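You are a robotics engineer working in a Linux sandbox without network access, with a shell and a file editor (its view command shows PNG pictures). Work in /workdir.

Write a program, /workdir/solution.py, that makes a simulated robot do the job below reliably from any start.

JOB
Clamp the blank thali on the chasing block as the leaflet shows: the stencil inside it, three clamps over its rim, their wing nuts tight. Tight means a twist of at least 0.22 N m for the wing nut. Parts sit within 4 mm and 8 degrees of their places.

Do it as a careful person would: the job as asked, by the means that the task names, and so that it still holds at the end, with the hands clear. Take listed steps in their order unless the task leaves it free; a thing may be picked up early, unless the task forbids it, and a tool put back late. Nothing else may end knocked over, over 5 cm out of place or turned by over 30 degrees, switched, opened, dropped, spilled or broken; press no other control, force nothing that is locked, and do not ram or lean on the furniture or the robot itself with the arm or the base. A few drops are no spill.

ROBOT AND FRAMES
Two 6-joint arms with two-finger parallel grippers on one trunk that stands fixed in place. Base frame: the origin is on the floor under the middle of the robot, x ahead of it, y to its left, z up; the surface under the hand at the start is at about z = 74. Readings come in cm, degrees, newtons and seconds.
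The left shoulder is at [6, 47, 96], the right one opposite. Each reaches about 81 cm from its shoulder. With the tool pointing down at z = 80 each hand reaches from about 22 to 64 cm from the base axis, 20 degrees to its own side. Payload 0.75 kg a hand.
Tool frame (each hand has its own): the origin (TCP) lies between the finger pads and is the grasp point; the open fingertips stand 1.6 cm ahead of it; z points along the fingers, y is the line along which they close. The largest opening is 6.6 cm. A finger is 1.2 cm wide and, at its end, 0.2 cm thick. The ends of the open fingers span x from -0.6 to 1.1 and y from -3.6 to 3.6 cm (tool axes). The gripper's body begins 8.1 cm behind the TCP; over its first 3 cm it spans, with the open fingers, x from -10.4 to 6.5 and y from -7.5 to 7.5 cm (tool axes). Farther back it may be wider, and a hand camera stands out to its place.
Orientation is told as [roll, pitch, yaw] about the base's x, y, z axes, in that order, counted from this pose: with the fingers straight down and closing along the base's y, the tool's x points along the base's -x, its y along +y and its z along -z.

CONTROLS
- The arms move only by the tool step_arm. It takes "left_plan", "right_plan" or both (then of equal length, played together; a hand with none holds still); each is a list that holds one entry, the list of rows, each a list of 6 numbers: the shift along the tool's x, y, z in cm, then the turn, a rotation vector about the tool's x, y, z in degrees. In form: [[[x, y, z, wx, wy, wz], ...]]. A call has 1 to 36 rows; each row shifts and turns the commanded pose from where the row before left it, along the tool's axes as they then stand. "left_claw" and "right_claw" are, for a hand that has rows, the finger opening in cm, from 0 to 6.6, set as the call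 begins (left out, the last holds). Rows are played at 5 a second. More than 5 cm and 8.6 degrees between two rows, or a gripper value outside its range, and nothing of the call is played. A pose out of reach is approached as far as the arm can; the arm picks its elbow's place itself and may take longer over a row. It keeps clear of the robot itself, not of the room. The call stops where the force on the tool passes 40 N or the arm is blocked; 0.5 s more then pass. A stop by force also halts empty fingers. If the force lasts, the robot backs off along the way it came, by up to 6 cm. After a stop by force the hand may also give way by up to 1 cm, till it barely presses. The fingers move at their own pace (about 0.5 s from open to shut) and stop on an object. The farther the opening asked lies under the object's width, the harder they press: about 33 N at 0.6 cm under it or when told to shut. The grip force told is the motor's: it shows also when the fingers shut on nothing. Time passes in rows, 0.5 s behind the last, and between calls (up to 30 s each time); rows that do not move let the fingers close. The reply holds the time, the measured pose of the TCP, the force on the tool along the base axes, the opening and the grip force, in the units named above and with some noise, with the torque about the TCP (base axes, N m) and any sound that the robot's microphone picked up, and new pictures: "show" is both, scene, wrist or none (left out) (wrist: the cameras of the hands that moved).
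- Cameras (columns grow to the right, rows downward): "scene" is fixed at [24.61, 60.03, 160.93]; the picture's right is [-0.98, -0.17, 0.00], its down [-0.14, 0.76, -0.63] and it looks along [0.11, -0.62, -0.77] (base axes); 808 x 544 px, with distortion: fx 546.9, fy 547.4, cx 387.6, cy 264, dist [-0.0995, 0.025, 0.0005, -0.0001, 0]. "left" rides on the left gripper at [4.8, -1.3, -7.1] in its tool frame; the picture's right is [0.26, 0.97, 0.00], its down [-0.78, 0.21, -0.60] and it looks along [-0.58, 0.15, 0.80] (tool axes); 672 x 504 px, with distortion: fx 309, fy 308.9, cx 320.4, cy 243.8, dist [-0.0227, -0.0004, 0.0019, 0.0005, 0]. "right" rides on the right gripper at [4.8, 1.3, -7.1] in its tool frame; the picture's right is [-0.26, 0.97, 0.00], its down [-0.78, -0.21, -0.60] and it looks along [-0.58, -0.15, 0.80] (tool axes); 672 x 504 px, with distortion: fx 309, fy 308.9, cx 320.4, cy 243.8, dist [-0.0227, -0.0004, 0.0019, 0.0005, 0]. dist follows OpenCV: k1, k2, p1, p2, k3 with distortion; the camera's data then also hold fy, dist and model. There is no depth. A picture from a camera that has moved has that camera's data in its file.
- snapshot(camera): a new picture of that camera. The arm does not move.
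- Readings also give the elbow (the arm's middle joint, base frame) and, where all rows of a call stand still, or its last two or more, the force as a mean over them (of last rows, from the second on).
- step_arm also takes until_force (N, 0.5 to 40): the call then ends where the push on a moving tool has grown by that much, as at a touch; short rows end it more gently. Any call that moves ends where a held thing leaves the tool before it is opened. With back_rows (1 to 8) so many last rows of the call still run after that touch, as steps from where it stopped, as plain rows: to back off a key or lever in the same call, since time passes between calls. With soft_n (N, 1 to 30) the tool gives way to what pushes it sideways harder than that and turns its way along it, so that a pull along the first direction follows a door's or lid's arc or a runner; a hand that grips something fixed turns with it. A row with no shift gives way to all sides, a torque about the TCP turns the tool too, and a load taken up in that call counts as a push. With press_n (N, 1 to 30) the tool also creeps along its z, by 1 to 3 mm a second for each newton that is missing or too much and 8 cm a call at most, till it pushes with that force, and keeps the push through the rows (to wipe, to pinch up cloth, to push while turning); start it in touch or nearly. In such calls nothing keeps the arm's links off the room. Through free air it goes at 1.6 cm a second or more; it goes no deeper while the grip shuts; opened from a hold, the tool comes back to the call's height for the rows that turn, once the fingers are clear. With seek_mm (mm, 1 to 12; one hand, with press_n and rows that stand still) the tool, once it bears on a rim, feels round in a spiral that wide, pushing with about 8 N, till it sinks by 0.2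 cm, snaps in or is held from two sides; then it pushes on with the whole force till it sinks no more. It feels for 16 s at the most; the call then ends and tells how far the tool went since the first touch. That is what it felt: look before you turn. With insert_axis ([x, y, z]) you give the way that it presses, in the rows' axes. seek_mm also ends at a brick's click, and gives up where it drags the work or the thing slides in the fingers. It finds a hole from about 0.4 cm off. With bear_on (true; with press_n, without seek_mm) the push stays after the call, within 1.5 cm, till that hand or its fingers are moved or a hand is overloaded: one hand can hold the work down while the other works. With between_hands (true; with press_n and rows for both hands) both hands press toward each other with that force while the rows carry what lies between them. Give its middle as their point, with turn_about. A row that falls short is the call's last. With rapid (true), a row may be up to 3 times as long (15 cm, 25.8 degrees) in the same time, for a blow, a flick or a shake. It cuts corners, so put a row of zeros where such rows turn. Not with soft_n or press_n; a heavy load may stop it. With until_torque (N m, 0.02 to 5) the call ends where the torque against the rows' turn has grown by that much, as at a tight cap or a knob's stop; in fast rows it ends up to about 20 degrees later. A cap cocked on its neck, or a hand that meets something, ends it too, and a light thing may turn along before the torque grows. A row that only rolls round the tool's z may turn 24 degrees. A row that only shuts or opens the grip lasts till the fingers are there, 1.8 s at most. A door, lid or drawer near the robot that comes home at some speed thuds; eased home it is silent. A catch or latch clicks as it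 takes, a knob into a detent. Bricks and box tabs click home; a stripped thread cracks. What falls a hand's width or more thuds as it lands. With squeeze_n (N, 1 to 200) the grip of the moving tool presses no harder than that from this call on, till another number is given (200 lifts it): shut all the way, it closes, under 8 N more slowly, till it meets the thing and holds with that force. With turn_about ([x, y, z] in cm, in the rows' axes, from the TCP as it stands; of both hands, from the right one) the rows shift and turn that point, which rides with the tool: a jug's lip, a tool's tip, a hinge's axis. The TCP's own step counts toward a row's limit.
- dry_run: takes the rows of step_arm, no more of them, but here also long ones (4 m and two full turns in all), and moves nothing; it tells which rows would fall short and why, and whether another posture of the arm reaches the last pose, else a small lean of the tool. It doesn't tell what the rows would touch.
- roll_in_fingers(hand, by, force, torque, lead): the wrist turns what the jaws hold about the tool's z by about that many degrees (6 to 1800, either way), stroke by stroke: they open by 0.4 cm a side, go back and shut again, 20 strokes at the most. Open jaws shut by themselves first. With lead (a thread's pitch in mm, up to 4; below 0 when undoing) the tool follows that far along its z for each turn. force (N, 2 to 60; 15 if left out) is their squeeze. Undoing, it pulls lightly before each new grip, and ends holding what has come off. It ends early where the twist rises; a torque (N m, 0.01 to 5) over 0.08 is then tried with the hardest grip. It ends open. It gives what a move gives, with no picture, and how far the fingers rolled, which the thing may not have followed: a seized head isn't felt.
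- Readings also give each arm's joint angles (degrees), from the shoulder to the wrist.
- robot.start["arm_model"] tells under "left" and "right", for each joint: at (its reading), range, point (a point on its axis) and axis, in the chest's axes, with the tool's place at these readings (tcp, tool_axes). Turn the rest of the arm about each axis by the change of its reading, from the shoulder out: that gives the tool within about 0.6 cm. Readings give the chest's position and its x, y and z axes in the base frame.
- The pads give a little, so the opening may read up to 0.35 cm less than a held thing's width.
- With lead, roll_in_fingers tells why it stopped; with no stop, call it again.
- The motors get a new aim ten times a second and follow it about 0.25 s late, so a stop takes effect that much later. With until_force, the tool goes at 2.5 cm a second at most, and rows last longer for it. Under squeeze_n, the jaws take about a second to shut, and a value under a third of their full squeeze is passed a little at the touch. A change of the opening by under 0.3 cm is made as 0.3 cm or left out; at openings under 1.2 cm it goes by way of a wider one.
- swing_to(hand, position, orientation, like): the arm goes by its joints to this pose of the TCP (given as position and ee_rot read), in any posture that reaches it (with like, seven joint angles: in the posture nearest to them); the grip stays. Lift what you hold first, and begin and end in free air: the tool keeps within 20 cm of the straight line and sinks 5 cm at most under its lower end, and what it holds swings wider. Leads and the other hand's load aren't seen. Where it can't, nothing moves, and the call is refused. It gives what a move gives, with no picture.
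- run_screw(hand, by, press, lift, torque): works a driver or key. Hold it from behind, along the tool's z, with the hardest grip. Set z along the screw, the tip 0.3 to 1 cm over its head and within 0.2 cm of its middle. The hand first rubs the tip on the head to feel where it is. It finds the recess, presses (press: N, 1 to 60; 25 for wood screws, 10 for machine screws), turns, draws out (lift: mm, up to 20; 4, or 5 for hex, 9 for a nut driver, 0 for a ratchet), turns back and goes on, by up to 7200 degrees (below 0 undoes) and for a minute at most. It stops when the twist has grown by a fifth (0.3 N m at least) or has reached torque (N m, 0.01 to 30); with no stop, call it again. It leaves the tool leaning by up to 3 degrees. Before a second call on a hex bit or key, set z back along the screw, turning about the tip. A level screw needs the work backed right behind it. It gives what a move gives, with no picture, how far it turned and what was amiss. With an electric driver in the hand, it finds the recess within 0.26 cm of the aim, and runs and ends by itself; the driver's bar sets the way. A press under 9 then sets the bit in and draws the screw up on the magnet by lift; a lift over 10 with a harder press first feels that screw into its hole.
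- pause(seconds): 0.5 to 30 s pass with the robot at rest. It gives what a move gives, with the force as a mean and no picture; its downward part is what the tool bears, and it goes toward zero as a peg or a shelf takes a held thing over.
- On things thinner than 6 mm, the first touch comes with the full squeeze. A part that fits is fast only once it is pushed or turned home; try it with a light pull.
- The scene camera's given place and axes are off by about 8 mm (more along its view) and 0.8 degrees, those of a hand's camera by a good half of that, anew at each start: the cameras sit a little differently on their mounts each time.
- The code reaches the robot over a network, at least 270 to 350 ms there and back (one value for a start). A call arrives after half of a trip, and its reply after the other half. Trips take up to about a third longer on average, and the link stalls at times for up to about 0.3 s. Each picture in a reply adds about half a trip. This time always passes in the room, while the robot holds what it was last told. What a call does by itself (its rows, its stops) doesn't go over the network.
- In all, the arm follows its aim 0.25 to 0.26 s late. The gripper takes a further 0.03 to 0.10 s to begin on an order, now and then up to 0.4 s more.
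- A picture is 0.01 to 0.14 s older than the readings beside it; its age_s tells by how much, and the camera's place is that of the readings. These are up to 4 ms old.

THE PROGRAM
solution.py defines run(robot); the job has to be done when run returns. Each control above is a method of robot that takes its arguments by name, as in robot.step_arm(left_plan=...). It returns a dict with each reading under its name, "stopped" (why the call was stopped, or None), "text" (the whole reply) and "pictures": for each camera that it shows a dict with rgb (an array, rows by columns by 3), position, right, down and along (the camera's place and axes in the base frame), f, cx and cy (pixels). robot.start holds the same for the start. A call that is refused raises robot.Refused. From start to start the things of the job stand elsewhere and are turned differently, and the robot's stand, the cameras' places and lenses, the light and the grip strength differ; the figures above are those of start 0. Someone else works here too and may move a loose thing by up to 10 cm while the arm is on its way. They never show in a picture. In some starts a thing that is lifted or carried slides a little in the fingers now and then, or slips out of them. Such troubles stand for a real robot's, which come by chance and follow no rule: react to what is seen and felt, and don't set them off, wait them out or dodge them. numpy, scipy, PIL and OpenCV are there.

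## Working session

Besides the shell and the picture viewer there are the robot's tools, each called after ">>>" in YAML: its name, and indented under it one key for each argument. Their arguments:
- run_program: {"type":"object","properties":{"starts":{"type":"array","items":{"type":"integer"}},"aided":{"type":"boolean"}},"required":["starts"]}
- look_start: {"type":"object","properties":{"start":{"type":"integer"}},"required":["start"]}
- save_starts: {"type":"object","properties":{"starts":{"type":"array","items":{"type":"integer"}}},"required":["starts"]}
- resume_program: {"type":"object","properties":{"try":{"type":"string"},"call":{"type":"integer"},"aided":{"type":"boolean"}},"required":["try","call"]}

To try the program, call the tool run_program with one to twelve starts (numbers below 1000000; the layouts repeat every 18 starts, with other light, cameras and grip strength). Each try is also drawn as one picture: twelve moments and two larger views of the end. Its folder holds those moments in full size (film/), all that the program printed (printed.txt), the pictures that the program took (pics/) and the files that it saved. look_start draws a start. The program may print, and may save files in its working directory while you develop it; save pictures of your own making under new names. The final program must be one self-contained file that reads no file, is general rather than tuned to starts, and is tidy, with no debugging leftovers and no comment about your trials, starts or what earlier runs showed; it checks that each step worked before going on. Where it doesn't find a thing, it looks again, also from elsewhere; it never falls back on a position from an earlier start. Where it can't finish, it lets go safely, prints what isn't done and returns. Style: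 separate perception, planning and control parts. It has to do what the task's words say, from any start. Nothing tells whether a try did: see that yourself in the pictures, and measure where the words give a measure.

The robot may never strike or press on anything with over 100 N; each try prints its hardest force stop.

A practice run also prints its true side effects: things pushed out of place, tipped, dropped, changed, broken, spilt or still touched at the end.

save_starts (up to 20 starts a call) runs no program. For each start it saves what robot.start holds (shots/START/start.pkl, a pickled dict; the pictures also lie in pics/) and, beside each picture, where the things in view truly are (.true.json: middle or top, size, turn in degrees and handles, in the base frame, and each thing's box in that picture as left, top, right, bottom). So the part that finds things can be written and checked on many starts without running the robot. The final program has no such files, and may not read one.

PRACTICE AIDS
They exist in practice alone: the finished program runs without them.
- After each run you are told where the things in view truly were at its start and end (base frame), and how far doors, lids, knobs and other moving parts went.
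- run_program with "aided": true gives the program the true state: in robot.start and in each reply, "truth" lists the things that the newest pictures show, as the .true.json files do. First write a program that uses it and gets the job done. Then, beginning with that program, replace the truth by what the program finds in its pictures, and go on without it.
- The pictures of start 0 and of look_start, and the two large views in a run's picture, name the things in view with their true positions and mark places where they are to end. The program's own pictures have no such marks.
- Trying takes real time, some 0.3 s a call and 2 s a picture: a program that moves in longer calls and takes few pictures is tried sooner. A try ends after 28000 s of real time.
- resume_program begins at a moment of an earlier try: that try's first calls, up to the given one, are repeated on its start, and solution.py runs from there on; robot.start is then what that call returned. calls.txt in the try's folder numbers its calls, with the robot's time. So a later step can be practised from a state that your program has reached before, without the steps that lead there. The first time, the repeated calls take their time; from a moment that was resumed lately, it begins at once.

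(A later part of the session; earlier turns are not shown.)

View /workdir/view/g.png

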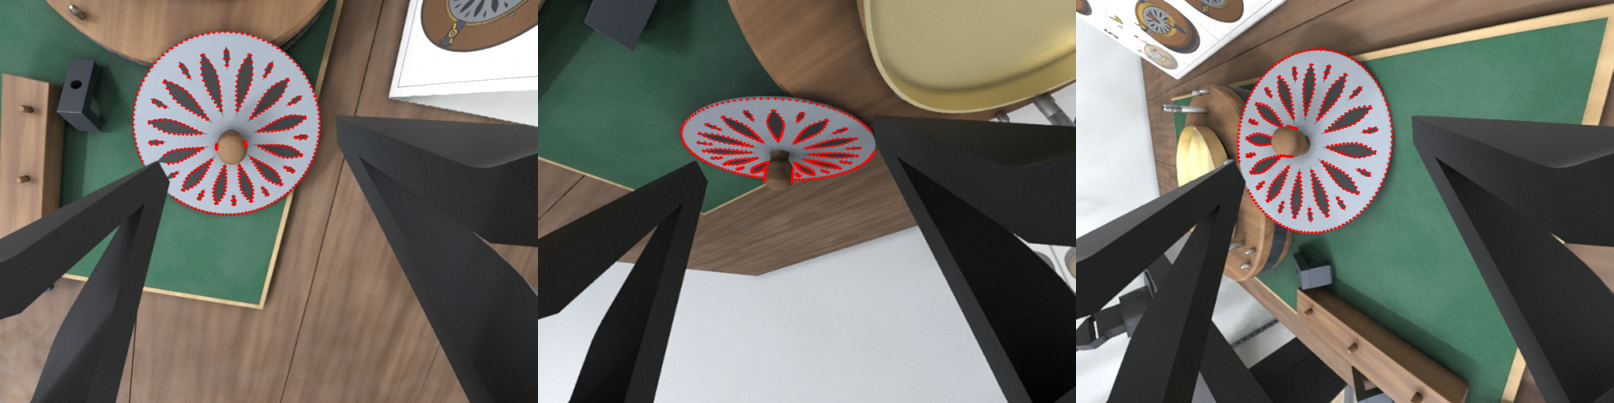

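```bash
cd /workdir && wc -l src/*.py && cat src/a_head.py src/b_geometry.py src/c_models.py
```

```text
    19 src/a_head.py
   119 src/b_geometry.py
   373 src/c_models.py
   251 src/d_perception.py
   325 src/e_finding.py
   109 src/f_planning.py
   324 src/g_tasks.py
   182 src/h_control.py
   510 src/i_job.py
  2212 total
"""Clamp the thali on the chasing block: thali, stencil, three clamps, three wing nuts.

The hand cameras find every part by fitting its edges. The block serves as a turntable: both
hands turn it so that each stud comes within reach. Lengths are in cm, angles in degrees.
"""
from contextlib import suppress
from dataclasses import dataclass, field, replace
from functools import cache, cached_property
from itertools import permutations

import cv2
import numpy as np
from numpy.linalg import inv, norm
from scipy.spatial import ConvexHull
from scipy.spatial.transform import Rotation


class Trouble(Exception):
    """A step did not work out; the caller may look again and retry."""
# ======================================================================================
# Geometry and kinematics (poses are 4 x 4 matrices; most functions also take stacks)
# ======================================================================================

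def rot(axis, degrees):
    a = np.radians(degrees)
    i, j = {'x': (1, 2), 'y': (2, 0), 'z': (0, 1)}[axis]
    T = np.zeros(np.shape(a) + (4, 4)) + np.eye(4)
    T[..., i, i] = T[..., j, j] = np.cos(a)
    T[..., j, i], T[..., i, j] = np.sin(a), -np.sin(a)
    return T


def shift(x=0., y=0., z=0.):
    p = np.stack(np.broadcast_arrays(x, y, z), -1)
    T = np.zeros(p.shape[:-1] + (4, 4)) + np.eye(4)
    T[..., :3, 3] = p
    return T


def frame(R, p):
    T = shift(*np.moveaxis(np.asarray(p, float), -1, 0)) + np.zeros(np.shape(R)[:-2] + (4, 4))
    T[..., :3, :3] = R
    return T


def twist(x):
    """Pose from a shift and a rotation vector."""
    x = np.asarray(x, float)
    return frame(Rotation.from_rotvec(x[..., 3:], degrees=True).as_matrix(), x[..., :3])


def untwist(T):
    return np.concatenate([T[..., :3, 3], Rotation.from_matrix(T[..., :3, :3]).as_rotvec(degrees=True)], -1)


def apply(T, points):
    return points @ np.swapaxes(T[..., :3, :3], -1, -2) + T[..., None, :3, 3]


def spot(T, point=(0, 0, 0)):
    return T[..., :3, :3] @ np.asarray(point, float) + T[..., :3, 3]


def unit(v):
    return v / np.maximum(norm(v, axis=-1, keepdims=True), 1e-9)


def wrap(angle, period=360):
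    return (angle + period / 2) % period - period / 2


def bearing(v):
    return np.degrees(np.arctan2(v[..., 1], v[..., 0]))


def yaw(T):
    return bearing(T[..., :2, 0])


def arccos(c):
    return np.degrees(np.arccos(np.clip(c, -1, 1)))


def tilt(T):
    return arccos(T[..., 2, 2])


def swing(a, b):
    """The least turn that takes direction a to direction b."""
    a, b = unit(np.asarray(a, float)), unit(np.asarray(b, float))
    v = unit(np.cross(a, b)) * arccos((a * b).sum(-1))[..., None]
    return twist(np.concatenate([0 * v, v], -1))


def grid(*axes):
    return [a.ravel() for a in np.meshgrid(*axes, indexing='ij')]


def span(limit, step):
    n = round(limit / step)
    return np.arange(-n, n + 1) * step


def jacobian(f, x, h=1e-3):
    y = f(x)
    return y, np.stack([(f(x + h * e) - y) / h for e in np.eye(len(x))], -1)


def adjoint(T):
    """The matrix that turns a small twist into the same motion as the frame T sees it."""
    return jacobian(lambda x: untwist(inv(T) @ twist(x) @ T), np.zeros(6))[1]


UP = np.array([0., 0, 1])
DOWN = rot('y', 180)
SIDES = ('left', 'right')
SHOULDER = {'left': np.array([6., 47, 96]), 'right': np.array([6., -47, 96])}
ELBOW_OFFSET, LINK, HAND_LENGTH = 5.955, 30., 19.98


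def forward(side, q):
    a = np.moveaxis(q, -1, 0)
    return (shift(*SHOULDER[side]) @ rot('z', a[0]) @ rot('y', a[1]) @ shift(ELBOW_OFFSET, 0, LINK)
            @ rot('y', a[2]) @ shift(z=LINK) @ rot('z', a[3]) @ rot('y', a[4]) @ rot('z', a[5])
            @ shift(z=HAND_LENGTH))


def inverse(side, T):
    """Elbow-up joint angles; a pose out of reach gives a stretched elbow."""
    wrist = spot(T, (0, 0, -HAND_LENGTH)) - SHOULDER[side]
    upper, skew = np.hypot(ELBOW_OFFSET, LINK), np.degrees(np.arctan2(ELBOW_OFFSET, LINK))
    bend = np.radians(arccos(((wrist ** 2).sum(-1) - upper ** 2 - LINK ** 2) / (2 * upper * LINK)))
    waist, elbow = bearing(wrist), np.degrees(bend) + skew
    shoulder = arccos(unit(wrist)[..., 2]) - skew - np.degrees(
        np.arctan2(LINK * np.sin(bend), upper + LINK * np.cos(bend)))
    W = rot('y', -shoulder - elbow) @ rot('z', -waist) @ T
    return np.stack([waist, shoulder, elbow, bearing(W[..., :2, 2]), tilt(W),
                     np.degrees(np.arctan2(W[..., 2, 1], -W[..., 2, 0]))], -1)
# ======================================================================================
# Models of the things and of the hand
# ======================================================================================

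def ring(r, z, n, x=0., y=0.):
    a = np.arange(n) * 2 * np.pi / n
    return np.c_[x + r * np.cos(a), y + r * np.sin(a), np.full(n, z)]


def corners(xs, ys, zs):
    return np.stack(grid(xs, ys, zs), -1).astype(float)


class Shape:
    """Edges to look for in pictures, and convex solids that hide things and must not be hit."""

    def __init__(self, step=1.):
        self.step, self.solids, self.cones = step, [], []
        self.points, self.tangents = np.zeros((0, 3)), np.zeros((0, 3))

    def add(self, points, tangents):
        self.points, self.tangents = np.r_[self.points, points], np.r_[self.tangents, unit(tangents)]

    def line(self, *knots):
        for a, b in zip(np.array(knots, float), np.array(knots[1:], float)):
            n = max(1, round(norm(b - a) / self.step))
            self.add(a + (np.arange(n)[:, None] + .5) / n * (b - a), np.tile(b - a, (n, 1)))

    def circle(self, r, z, x=0., y=0.):
        p = ring(r, z, max(10, int(2 * np.pi * r / self.step)), x, y)
        self.add(p, np.cross(UP, p - (x, y, z)))

    def solid(self, vertices):
        self.solids.append(np.array(vertices, float))
        return self

    def cone(self, r0, z0, r1, z1, x=0., y=0., marks=0, sides=12):
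        """A round solid whose outline is looked for at so many heights."""
        self.cones += [(x, y, r0 + t * (r1 - r0), z0 + t * (z1 - z0), (r1 - r0) / (z1 - z0))
                       for t in (np.arange(marks) + .5) / max(marks, 1)]
        self.solid(np.r_[ring(r0, z0, sides, x, y), ring(r1, z1, sides, x, y)])

    @cached_property
    def faces(self):
        return [np.unique(ConvexHull(v).equations.round(4), axis=0) for v in self.solids]

    @cached_property
    def vertices(self):
        return np.concatenate(self.solids)

    @cached_property
    def middle(self):
        return (self.vertices.min(0) + self.vertices.max(0)) / 2

    def hides(self, eye, points):
        planes = np.concatenate(self.faces)
        starts = np.cumsum([0] + [len(f) for f in self.faces[:-1]])
        rate = (eye - points) @ planes[:, :3].T
        t = -(points @ planes[:, :3].T + planes[:, 3] + .02) / np.where(np.abs(rate) < 1e-9, 1e-9, rate)
        enter = np.maximum.reduceat(np.where(rate < 0, t, 0), starts, 1)
        leave = np.minimum.reduceat(np.where(rate >= 0, t, 1), starts, 1)
        return (np.maximum(enter, 0) < np.minimum(leave, 1)).any(1)

    def edges(self, eye):
        """The edge points that show from the eye, and their directions."""
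        points, tangents = [self.points], [self.tangents]
        if self.cones:
            x, y, r, z, slope = np.array(self.cones).T
            toward = eye[:2] - np.c_[x, y]
            half = arccos((r + slope * (eye[2] - z)) / norm(toward, axis=1))
            for a in np.radians([bearing(toward) - half, bearing(toward) + half]):
                points.append(np.c_[x + r * np.cos(a), y + r * np.sin(a), z])
                tangents.append(unit(np.c_[slope * np.cos(a), slope * np.sin(a), np.ones(len(a))]))
        points, tangents = np.concatenate(points), np.concatenate(tangents)
        shown = ~self.hides(eye, points)
        return points[shown], tangents[shown]

    def distance(self, points, horizon=7.):
        """Signed distance from the solids, up to the horizon."""
        result = np.full(len(points), horizon)

        def within(vertices, p):
            return ((p > vertices.min(0) - horizon) & (p < vertices.max(0) + horizon)).all(1)

        near = np.flatnonzero(within(self.vertices, points))
        for vertices, planes in zip(self.solids, self.faces):
            i = near[within(vertices, points[near])]
            result[i] = np.minimum(result[i], (points[i] @ planes[:, :3].T + planes[:, 3]).max(1))
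        return result


def together(things):
    """One shape made of several (shape, pose) things, in the frame of the first."""
    s = Shape()
    for shape, pose in things:
        T = inv(things[0][1]) @ pose
        s.add(apply(T, shape.points), shape.tangents @ T[:3, :3].T)
        s.solids += [apply(T, solid) for solid in shape.solids]
        s.cones += [(*spot(T, (x, y, z))[:2], r, spot(T, (x, y, z))[2], slope) for x, y, r, z, slope in shape.cones]
    return s


TABLE_HEIGHT, BOARD_HEIGHT = 74., 1.2
RACK, RACK_HEIGHT = ((-11.85, -8.1), (-33.5, -16.5)), 2.2
BLOCK_RADIUS, BLOCK_TOP, PAD_TOP = 13.5, 4.5, 4.8
STUD_CIRCLE, STUD_TOP, CLAMP_TOP = 10.29, 9.4, 7.7
STUDS = rot('z', np.array([0, 120, 240])) @ shift(STUD_CIRCLE)
THALI_RADIUS, THALI_WALL, THALI_HEIGHT, THALI_FLOOR = 8.5, .2, 2., .3
STENCIL_RADIUS, KNOB_RADIUS, KNOB_TOP, LEAF_PITCH = 7.95, 1.18, 3.4, 30
CLAMP_NOSE, CLAMP_HEEL, CLAMP_HEIGHT, CLAMP_BAR = -2.6, 2.7, 3.2, .9
WING = np.array([(.83, .26), (1.68, .7), (2.09, 1.75), (2.11, 2.04), (1.93, 2.29), (1.56, 2.41),
                 (1.17, 2.3), (.7, 1.24)])
NUT_LEAD, THREAD_PITCH = 1., .125
FINGER_TIP, FINGER_MIDDLE, OPEN = 1.6, .25, 6.6
PADS = shift(FINGER_MIDDLE, 0, FINGER_TIP - .6)


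def block_shape(studs=True):
    s = Shape(.6)
    for r, z in ((BLOCK_RADIUS, BLOCK_TOP - .29), (8., PAD_TOP), (BLOCK_RADIUS, 3.), (BLOCK_RADIUS, 1.)):
        s.circle(r, z)
    s.cone(BLOCK_RADIUS, 0, BLOCK_RADIUS, BLOCK_TOP - .29, sides=48)
    s.cone(BLOCK_RADIUS, BLOCK_TOP - .29, BLOCK_RADIUS - .29, BLOCK_TOP, sides=48)
    for stud in STUDS if studs else ():
        x, y, _ = spot(stud)
        s.cone(.39, BLOCK_TOP, .39, STUD_TOP - .08, x, y, marks=20)
        s.circle(.32, STUD_TOP, x, y)
        for place, height in (((2.2, 1.4, 0), 1.), ((2.2, -1.4, 0), 1.), ((-5.785, 7.803, 0), .8)):
            s.cone(.29, BLOCK_TOP, .29, BLOCK_TOP + height, *spot(stud, place)[:2], marks=4, sides=8)
    return s


def board_shape():
    """The felt board with its frame, the rack and the pegs; x points away from the robot."""
    s = Shape(.5)
    for (x0, x1), (y0, y1), z in (((-14.4, 14.4), (-35.4, 35.4), 0), (*RACK, 0), (*RACK, RACK_HEIGHT)):
        s.line((x0, y0, z), (x1, y0, z), (x1, y1, z), (x0, y1, z), (x0, y0, z))
    s.solid(corners((-15, 15), (-36, 36), (-BOARD_HEIGHT, 0)))
    s.solid(corners(*RACK, (0, RACK_HEIGHT)))
    s.solid(corners((-10.3, -9.7), (-32, -18), (RACK_HEIGHT, 3.2)))
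    for y in (17, 24.5, 32):
        s.cone(.3, 0, .3, .8, -10, y, sides=8)
        s.circle(.3, .8, -10, y)
    return s


def thali_shape():
    s = Shape(.35)
    inner = THALI_RADIUS - THALI_WALL
    s.circle(THALI_RADIUS, THALI_HEIGHT - .03)
    s.circle(8.33, .1)
    s.cone(8.1, 0, 8.1, THALI_FLOOR, sides=24)
    section = ((8.15, 0), (8.33, 0), (inner + .04, THALI_HEIGHT), (THALI_RADIUS, THALI_HEIGHT))
    wall = np.stack([ring(r, z, 24) for r, z in section], 1)
    for k in range(24):
        s.solid(np.r_[wall[k - 1], wall[k]])
    return s


def stencil_shape(leaves=True):
    """The stencil's x runs along a small leaf; the leaflet shows one of those in line with each clamp."""
    s = Shape(.4)
    s.circle(STENCIL_RADIUS, .15)
    s.cone(STENCIL_RADIUS, 0, STENCIL_RADIUS, .15, sides=24)
    s.cone(.75, .15, .75, 1.4)
    s.cone(KNOB_RADIUS, 1.4, KNOB_RADIUS, 2.85, marks=8)
    s.cone(KNOB_RADIUS, 2.85, .7, KNOB_TOP)
    small = [(5.6, 0), (6.45, .22), (7, 0)]
    large = [(2.4, 0), (3.5, .3), (4.5, .5), (5.3, .57), (6.1, .35), (6.92, 0)]
    for k, leaf in enumerate([small, large] * (360 // LEAF_PITCH) * leaves):
        for sign in (-1, 1):
            s.line(*apply(rot('z', k * LEAF_PITCH / 2), np.array([(x, sign * y, .15) for x, y in leaf])))
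    return s


def clamp_shape():
    s = Shape(.2)
    under, inner = CLAMP_HEIGHT - CLAMP_BAR, CLAMP_HEEL - 1
    outline = [(CLAMP_NOSE, CLAMP_HEIGHT), (CLAMP_HEEL, CLAMP_HEIGHT), (CLAMP_HEEL, 0), (inner, 0),
               (inner, under), (CLAMP_NOSE, under)]
    for y in (-1, 1):
        s.line(*[(x, y, z) for x, z in outline + outline[:1]])
    for x, z in outline:
        s.line((x, -1, z), (x, 1, z))
    s.circle(.46, CLAMP_HEIGHT)
    s.circle(.46, under)
    s.solid(corners((CLAMP_NOSE, CLAMP_HEEL), (-1, 1), (under, CLAMP_HEIGHT)))
    return s.solid(corners((inner, CLAMP_HEEL), (-1, 1), (0, CLAMP_HEIGHT)))


def nut_shape():
    s = Shape(.16)
    for r, z in ((.95, 0), (.82, 1.2), (.415, 0), (.415, 1.2)):
        s.circle(r, z)
    s.cone(.95, 0, .82, 1.2, marks=7, sides=16)
    for sign in (-1, 1):
        faces = [[(sign * x, y, z) for x, z in WING] for y in (-.175, .175)]
        s.line(*faces[0])
        s.line(*faces[1])
        s.solid(faces[0] + faces[1])
    return s


def finger_point(gap, sign, x, y, z):
    """A point of one finger: x from its middle line, y outward from its pad."""
    return FINGER_MIDDLE + x, sign * (gap / 2 + y + .101 * (FINGER_TIP - z)), z


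def finger_thickness(back):
    return .196 + .342 * np.minimum(back, 6)


def finger_section(gap, sign, back):
    """The four corners of a finger so far behind its tip."""
    z, thick = FINGER_TIP - back, finger_thickness(back)
    return np.array([finger_point(gap, sign, x, y, z) for x, y in (
        (-.484 - .364 * min(back, 5.5), 0), (.484 + .22 * back, 0),
        (.484 + .2 * back, thick), (-.484 - .2 * back, thick))])


def finger_shape(gap):
    s = Shape(.22)
    for sign in (-1, 1):
        tip, low, high = (finger_section(gap, sign, back) for back in (0, 3.2, 5.5))
        s.line(tip[1], tip[0], high[0])
        s.line(tip[2], low[2])
        s.solid(np.r_[tip, high, finger_section(gap, sign, 7.6)])
        knuckle = [(2 + x, sign * (gap / 2 + y), -5 + z) for x, z, _ in ring(1.1, 0, 8) for y in (.2, 2.7)]
        s.solid(knuckle + [(x, sign * (gap / 2 + y), z) for x, z in ((-1.9, -6), (1.3, -8)) for y in (.2, 2.9)])
    return s


def finger_balls(gap, backs):
    """Corners of the fingers as rows of x, y, z and the room that each of these points needs."""
    balls = np.array([(*p, .12 * back) for sign in (-1, 1) for back in backs for p in finger_section(1, sign, back)])
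    return balls + np.multiply.outer(np.subtract(gap, 1) / 2, np.sign(balls) * (0, 1, 0, 0))


def hand_balls(side, gap):
    body = [(2, y, -5, 1.9) for y in span(4.4, 2.2)]
    body += [(x, y, -8.5, 2.3) for x in (-1, 1) for y in span(6.3, 2.1)]
    body += [(x, y, -11.3, 2.4) for x in (-5, -7.2, -9.4) for y in (-1.2, 1.2)]
    body += [(5.4, 1.3 if side == 'right' else -1.3, -7.9, 2.3)] + [(0, 0, z, 4.8) for z in (-13, -16.5, -20)]
    fingers = finger_balls(gap, (0, .5, 1, 1.6, 2.3, 3, 4, 5, 6, 7))
    return np.concatenate([fingers, np.broadcast_to(body, np.shape(gap) + np.shape(body))], -2)


def hand_shape():
    """A hull round the whole hand, for the other one to keep away from."""
    boxes = (((-3.3, 3.3), (-8.6, 8.6), (-6.2, -10.8)), ((-11.8, -3), (-3.6, 3.6), (-9, -13.7)),
             ((3, 7.7), (-3.6, 3.6), (-5.6, -10.2)), ((-4, 4), (-4, 4), (-10, -25)), ((-.5, 1), (-2, 2), (0, FINGER_TIP)))
    return Shape().solid(np.concatenate([corners(*box) for box in boxes]))


def room_shape():
    """The robot's own trunk and shoulder posts, and the sides beyond which walls may stand."""
    s = Shape().solid(corners((-30, 16.9), (-70, 70), (0, 83.5)))
    for sides in ((61, 200), (-74, -200)):
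        s.solid(corners((-200, 200), sides, (0, 200)))
    for x, y, z in SHOULDER.values():
        s.cone(10, 83, 8, z + 4, x, y)
    return s


BLOCK, BLOCK_RIMS, BOARD, ROOM = block_shape(), block_shape(studs=False), board_shape(), room_shape()
THALI, STENCIL, CLAMP, NUT, HAND = thali_shape(), stencil_shape(), clamp_shape(), nut_shape(), hand_shape()
BARE_STENCIL = stencil_shape(leaves=False)
TABLE = Shape().solid(corners((-200, 200), (-200, 200), (-30, -BOARD_HEIGHT)))
UNSEEN = Shape().solid(corners((0, 200), (-200, 200), (70, 87))).solid(corners((60, 200), (-200, 200), (70, 101)))
CLUTTER = Shape().solid(corners((-35, 15), (-60, 60), (0, 3.3)))
LEAFLET_ZONE = Shape().solid([(x, y, z) for x, z in ((15, -2), (22, 26), (60, 26), (60, -2)) for y in (-36, 36)])


@dataclass(frozen=True)
class Colour:
    hue: tuple
    tolerance: tuple
    brightness: tuple

    def likeness(self, tones):
        low, high = self.brightness
        bright = np.clip(np.minimum(tones[..., 2] - low, high - tones[..., 2]) / .2 + .5, 0, 1)
        off = (((tones[..., :2] - self.hue) / self.tolerance) ** 2).sum(-1)
        return (bright / (1 + off ** 2)).astype(np.float32)


FELT = Colour((-.37, .2), (.17, .15), (3.5, 5.2))
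BRASS = Colour((.04, .28), (.075, .14), (4.45, 6))
STEEL = Colour((-.04, -.04), (.08, .09), (4.7, 6))
BLACK_STEEL = Colour((-.04, -.06), (.11, .12), (3, 5))


@dataclass
class Pinch:
    """Pairs of opposite spots on a part; the tool may pitch about the line that joins them."""
    pairs: np.ndarray
    flaw: float = 0.
    spares: tuple = (1.3, .6)
    depths: tuple = (.55, .9)
    leans: tuple = (-15, 0, 15)
    slides: tuple = (0,)


def turned(pair, *angles):
    return apply(rot('z', np.array(angles)), np.array(pair, float))


@dataclass(eq=False)
class Kind:
    """A kind of part. Over its seat, it arrives at the entry height, meets its guides at the contact height,
    and may be let go from the drop height."""
    name: str
    shape: Shape
    colour: Colour
    radius: float
    count: int
    seat_height: float
    seat_pitch: float
    contact: float
    entry: float
    drop: float
    pinches: list
    rests: tuple = ((0, 0, 1),)
    wobble: float = 0.
    lookalikes: tuple = ()

    @property
    def small(self):
        return self.count > 1

    def seats(self, stud):
        """Every right pose on the block."""
        centre = np.eye(4) if stud is None else STUDS[stud]
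        return centre @ shift(z=self.seat_height) @ rot('z', np.arange(0, 360, self.seat_pitch))

    def seated(self, stud, pose):
        """A pose on the block with the errors of seeing taken out, or None if it is not a right one."""
        off, nut = inv(self.seats(stud)) @ pose, self.seat_height > CLAMP_TOP
        x, y, z = spot(off[0])
        square = self.seat_pitch < LEAF_PITCH or np.abs(yaw(off)).min() < 5
        if not square or np.hypot(x, y) > .28 + .05 * self.small or z > .35 + .25 * nut or tilt(off[0]) > 4 + 6 * nut:
            return None
        return self.seats(stud)[0] @ (shift(z=z * nut) if self.small else shift(x, y, min(z, .1))) @ rot('z', yaw(off[0]))


def turn_about(point, axis, degrees):
    return shift(*point) @ twist(np.r_[0, 0, 0, degrees * unit(np.array(axis))]) @ shift(*-np.array(point))


THALIS = Kind('thali', THALI, BRASS, 8., 1, PAD_TOP, 10, .6, 6., 1.,
              [Pinch(turned([(8.26, 0, 1.55), (8.46, 0, 1.55)], *range(0, 360, 15)), 0, (2.2,), (1.,), (0,))])
STENCILS = Kind('stencil', STENCIL, STEEL, 8., 1, PAD_TOP + THALI_FLOOR, LEAF_PITCH, 1.7, 6., 1.,
                [Pinch(turned([(-KNOB_RADIUS, 0, 2.15), (KNOB_RADIUS, 0, 2.15)], *range(0, 180, 15)), 0, (2.2,), (.8,), (0,))])
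CLAMPS = Kind('clamp', CLAMP, BLACK_STEEL, 1.6, 3, BLOCK_TOP, 360, 2.6, 5.5, .85,
              [Pinch([[(1.9, -1, 2.6), (1.9, 1, 2.6)]]),
               Pinch([[(x, -1, 2.9), (x, 1, 2.9)] for x in (.6, -1.2)], .5, depths=(.55,)),
               Pinch([[(CLAMP_NOSE, 0, 2.8), (CLAMP_HEEL, 0, 2.8)]], .6),
               Pinch([[(-1.2, 0, 2.3), (-1.2, 0, 3.2)], [(2.2, 0, 0), (2.2, 0, 3.2)], [(1.7, 0, 1), (2.7, 0, 1)]], .8,
                     depths=(.7,))],
              ((.47, 0, .88), (0, 1, 0), (0, -1, 0), (-1, 0, 0)), 16,
              [turn_about((.05, 0, 2.75), axis, 180) for axis in np.eye(3)] + [turn_about((2.7, 0, 3.2), (1, 0, 1), 180)])
NUTS = Kind('wing nut', NUT, BRASS, 1.2, 3, STUD_TOP - NUT_LEAD, 15, NUT_LEAD, 3.5, .45,
            [Pinch([[(-2.1, 0, 1.85), (2.1, 0, 1.85)]], depths=(.8,), leans=span(21, 7), slides=span(.4, .2)),
             Pinch([[(-1.9, 0, 1.25), (1.9, 0, 1.25)]], 1.2, (1.6,), (.55, .8)),
             Pinch(turned([(1.03, 0, 1.98), (2.01, 0, 1.56)], 0, 180), .3, (1.1, .7), (.6, .85), span(12, 6), span(.2, .2)),
             Pinch(turned([(0, .62, 0), (0, .62, 1.2)], 0, 180), 1., depths=(.4,)),
             Pinch(turned([(0, -.89, .6), (0, .89, .6)], 0, -25, 25), .3, depths=(.45,)),
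             Pinch(turned([(-1.7, 0, .75), (2.05, 0, 2.1)], 0, 180), 1.5, depths=(.55,)),
             Pinch(turned([(.75, 0, 0), (1.4, 0, 2.38)], 0, 180), 1.5, depths=(.55,)),
             Pinch(turned([(1.5, -.17, 1.6), (1.5, .17, 1.6)], 0, 180), 1., depths=(.55,))],
            ((0, 0, 1), (0, .91, -.41), (0, -.91, -.41), *corners((-.3, 0, .3), (-1, 1), (-.1,))), 24,
            [turn_about((0, 0, 1.2), (1, 0, 0), angle) for angle in (-50, 50)])
KINDS = (THALIS, STENCILS, CLAMPS, NUTS)
```

```bash
cd /workdir && cat src/f_planning.py
```

```text
# ======================================================================================
# Planning: room, postures and paths
# ======================================================================================

JOINT_LOW = np.array([-120, -60, 35, -165, 18, -168])
JOINT_HIGH = np.array([120, 64, 160, 165, 119, 168])
JOINT_EASE = np.array([10, 8, 16, 30, 22, 20])


def strain(arm, tools, start=0., haste=0.):
    """Zero for an easy posture, growing toward the joints' limits, infinite beyond them.
    With haste, each degree of travel from the start counts that much."""
    q = inverse(arm.side, tools)
    margin = np.minimum(q - arm.offsets - JOINT_LOW, JOINT_HIGH + arm.offsets - q) / JOINT_EASE
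    cramp = np.where((margin > 0).all(-1), (np.maximum(1 - margin, 0) ** 2).sum(-1), np.inf)
    return cramp + haste * norm(q - start, axis=-1)


def clearance(things, tools, balls):
    """The least room left round the balls, for each of the tool's poses."""
    points = apply(tools, balls[..., :3])
    room = np.min([shape.distance(apply(inv(pose), points.reshape(-1, 3))) for shape, pose in things], 0)
    return (room.reshape(points.shape[:-1]) - balls[..., 3]).min(-1)


def cheapest(costs, penalty, batch=150):
    """Index and total of the least cost plus penalty; the penalty is slow to work out, and never negative."""
    order = np.argsort(costs)[:np.isfinite(costs).sum()]
    choice, least = None, np.inf
    for start in range(0, len(order), batch):
        some = order[start:start + batch]
        if costs[some[0]] >= least:
            break
        totals = costs[some] + penalty(some)
        if totals.min() < least:
            choice, least = some[totals.argmin()], totals.min()
    return choice, least


def crowding(room, wish):
    return np.where(room > 0, np.maximum(1 - room / wish, 0) ** 2, np.inf)


def viewpoint(arm, things, target, distance, slant=0., unlike=()):
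    """A tool pose whose camera sees the target between the open fingers, from about so far off the vertical."""
    sight = unit(spot(inv(arm.mount), (.9, 0, FINGER_TIP)))
    heading, lean, roll, scale = grid(np.arange(0, 360, 30), np.arange(0, 61, 12), np.arange(0, 360, 20), (1, 1.25))
    cameras = (shift(*target) @ rot('z', heading) @ rot('y', 180 + lean) @ rot('z', roll)
               @ shift(z=-distance * scale) @ swing(sight, UP))
    tools = cameras @ inv(arm.mount)
    costs = strain(arm, tools, arm.joints, 1 / 150) + ((lean - slant) / 25) ** 2 + 3 * (scale - 1)
    for eye in unlike:
        costs += 4 * np.maximum(1 - arccos(unit(spot(cameras) - target) @ unit(eye - target)) / 45, 0)
    balls = hand_balls(arm.side, OPEN)
    choice, _ = cheapest(costs, lambda i: crowding(clearance(things, tools[i], balls) - 1.2, 2))
    if choice is None:
        raise Trouble('no place to look from')
    return tools[choice]


def paced(side, path, speed):
    """Resample a joint path into rows that start and end gently, at up to so many cm a row."""
    steps = untwist(inv(forward(side, path[:-1])) @ forward(side, path[1:]))
    length = np.maximum(norm(steps[:, :3], axis=1) / speed, norm(steps[:, 3:], axis=1) / 6.5)
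    length = np.r_[0, np.cumsum(length + 1e-6)]
    n = int(length[-1]) + 3
    pace = np.minimum(np.minimum(np.arange(1, n + 1) / 2, np.arange(n, 0, -1) ** 1.5 / 6), 1)
    return np.stack([np.interp(np.cumsum(pace) / pace.sum() * length[-1], length, joint) for joint in path.T], 1)


def detours(start, goal, t):
    """Joint paths: the direct one, ones with the shoulder raised, and ever wider random ones."""
    raised = np.multiply.outer((2, 4, 6, 9, 12, 16, 21, 28), [[0, -1, 0, 0, 0, 0]] * 2)
    noise = np.random.default_rng(0).normal(size=(200, 2, 6)) * (.5, .4, .7, .3, .5, .5) - (0, .5, 0, 0, 0, 0)
    first, last = np.r_[raised, np.linspace(2, 26, len(noise))[:, None, None] * noise].swapaxes(0, 1)[:, :, None]
    across, arch = np.clip((t - .12) / .76, 0, 1), np.minimum(np.minimum(t, 1 - t) / .2, 1)
    paths = np.r_[[start + (goal - start) * t], start + (goal - start) * across + arch * (first + (last - first) * across)]
    low, high = np.min([start, goal, JOINT_LOW], 0) - 1, np.max([start, goal, JOINT_HIGH], 0) + 1
    return paths[((paths > low) & (paths < high)).all((1, 2))]


def route(side, start, goal, things, balls):
    """A short, low joint path that keeps off the things, or at least no nearer to them than its ends."""
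    t = np.linspace(0, 1, 51)[:, None]
    wishes = []
    for thing in things:
        ends = clearance([thing], forward(side, np.array([start, goal])), balls) - .15
        wishes.append(np.minimum(1.5, (ends + 10 * np.maximum(np.c_[t, 1 - t] - .06, 0)).min(1)))
    paths = detours(start, goal, t)
    tools = forward(side, paths)
    effort = norm(np.diff(paths, axis=1), axis=2).sum(1) / 4 + np.maximum(tools[..., 2, 3].max(1) - 90, 0)
    choice, least = None, .6
    for k in np.argsort(effort):
        lack = 0
        for thing, wish in zip(things, wishes):
            if lack < least:
                lack = max(lack, (wish - clearance([thing], tools[k], balls)).max())
        if lack < least:
            choice, least = paths[k], lack
        if least <= 0:
            break
    if choice is None:
        raise Trouble('no free way there')
    return choice


def straight(side, start, goal, n):
    """Joint angles at n even steps along the straight line between two tool poses."""
    return inverse(side, start @ twist(np.arange(1, n + 1)[:, None] / n * untwist(inv(start) @ goal)))
```

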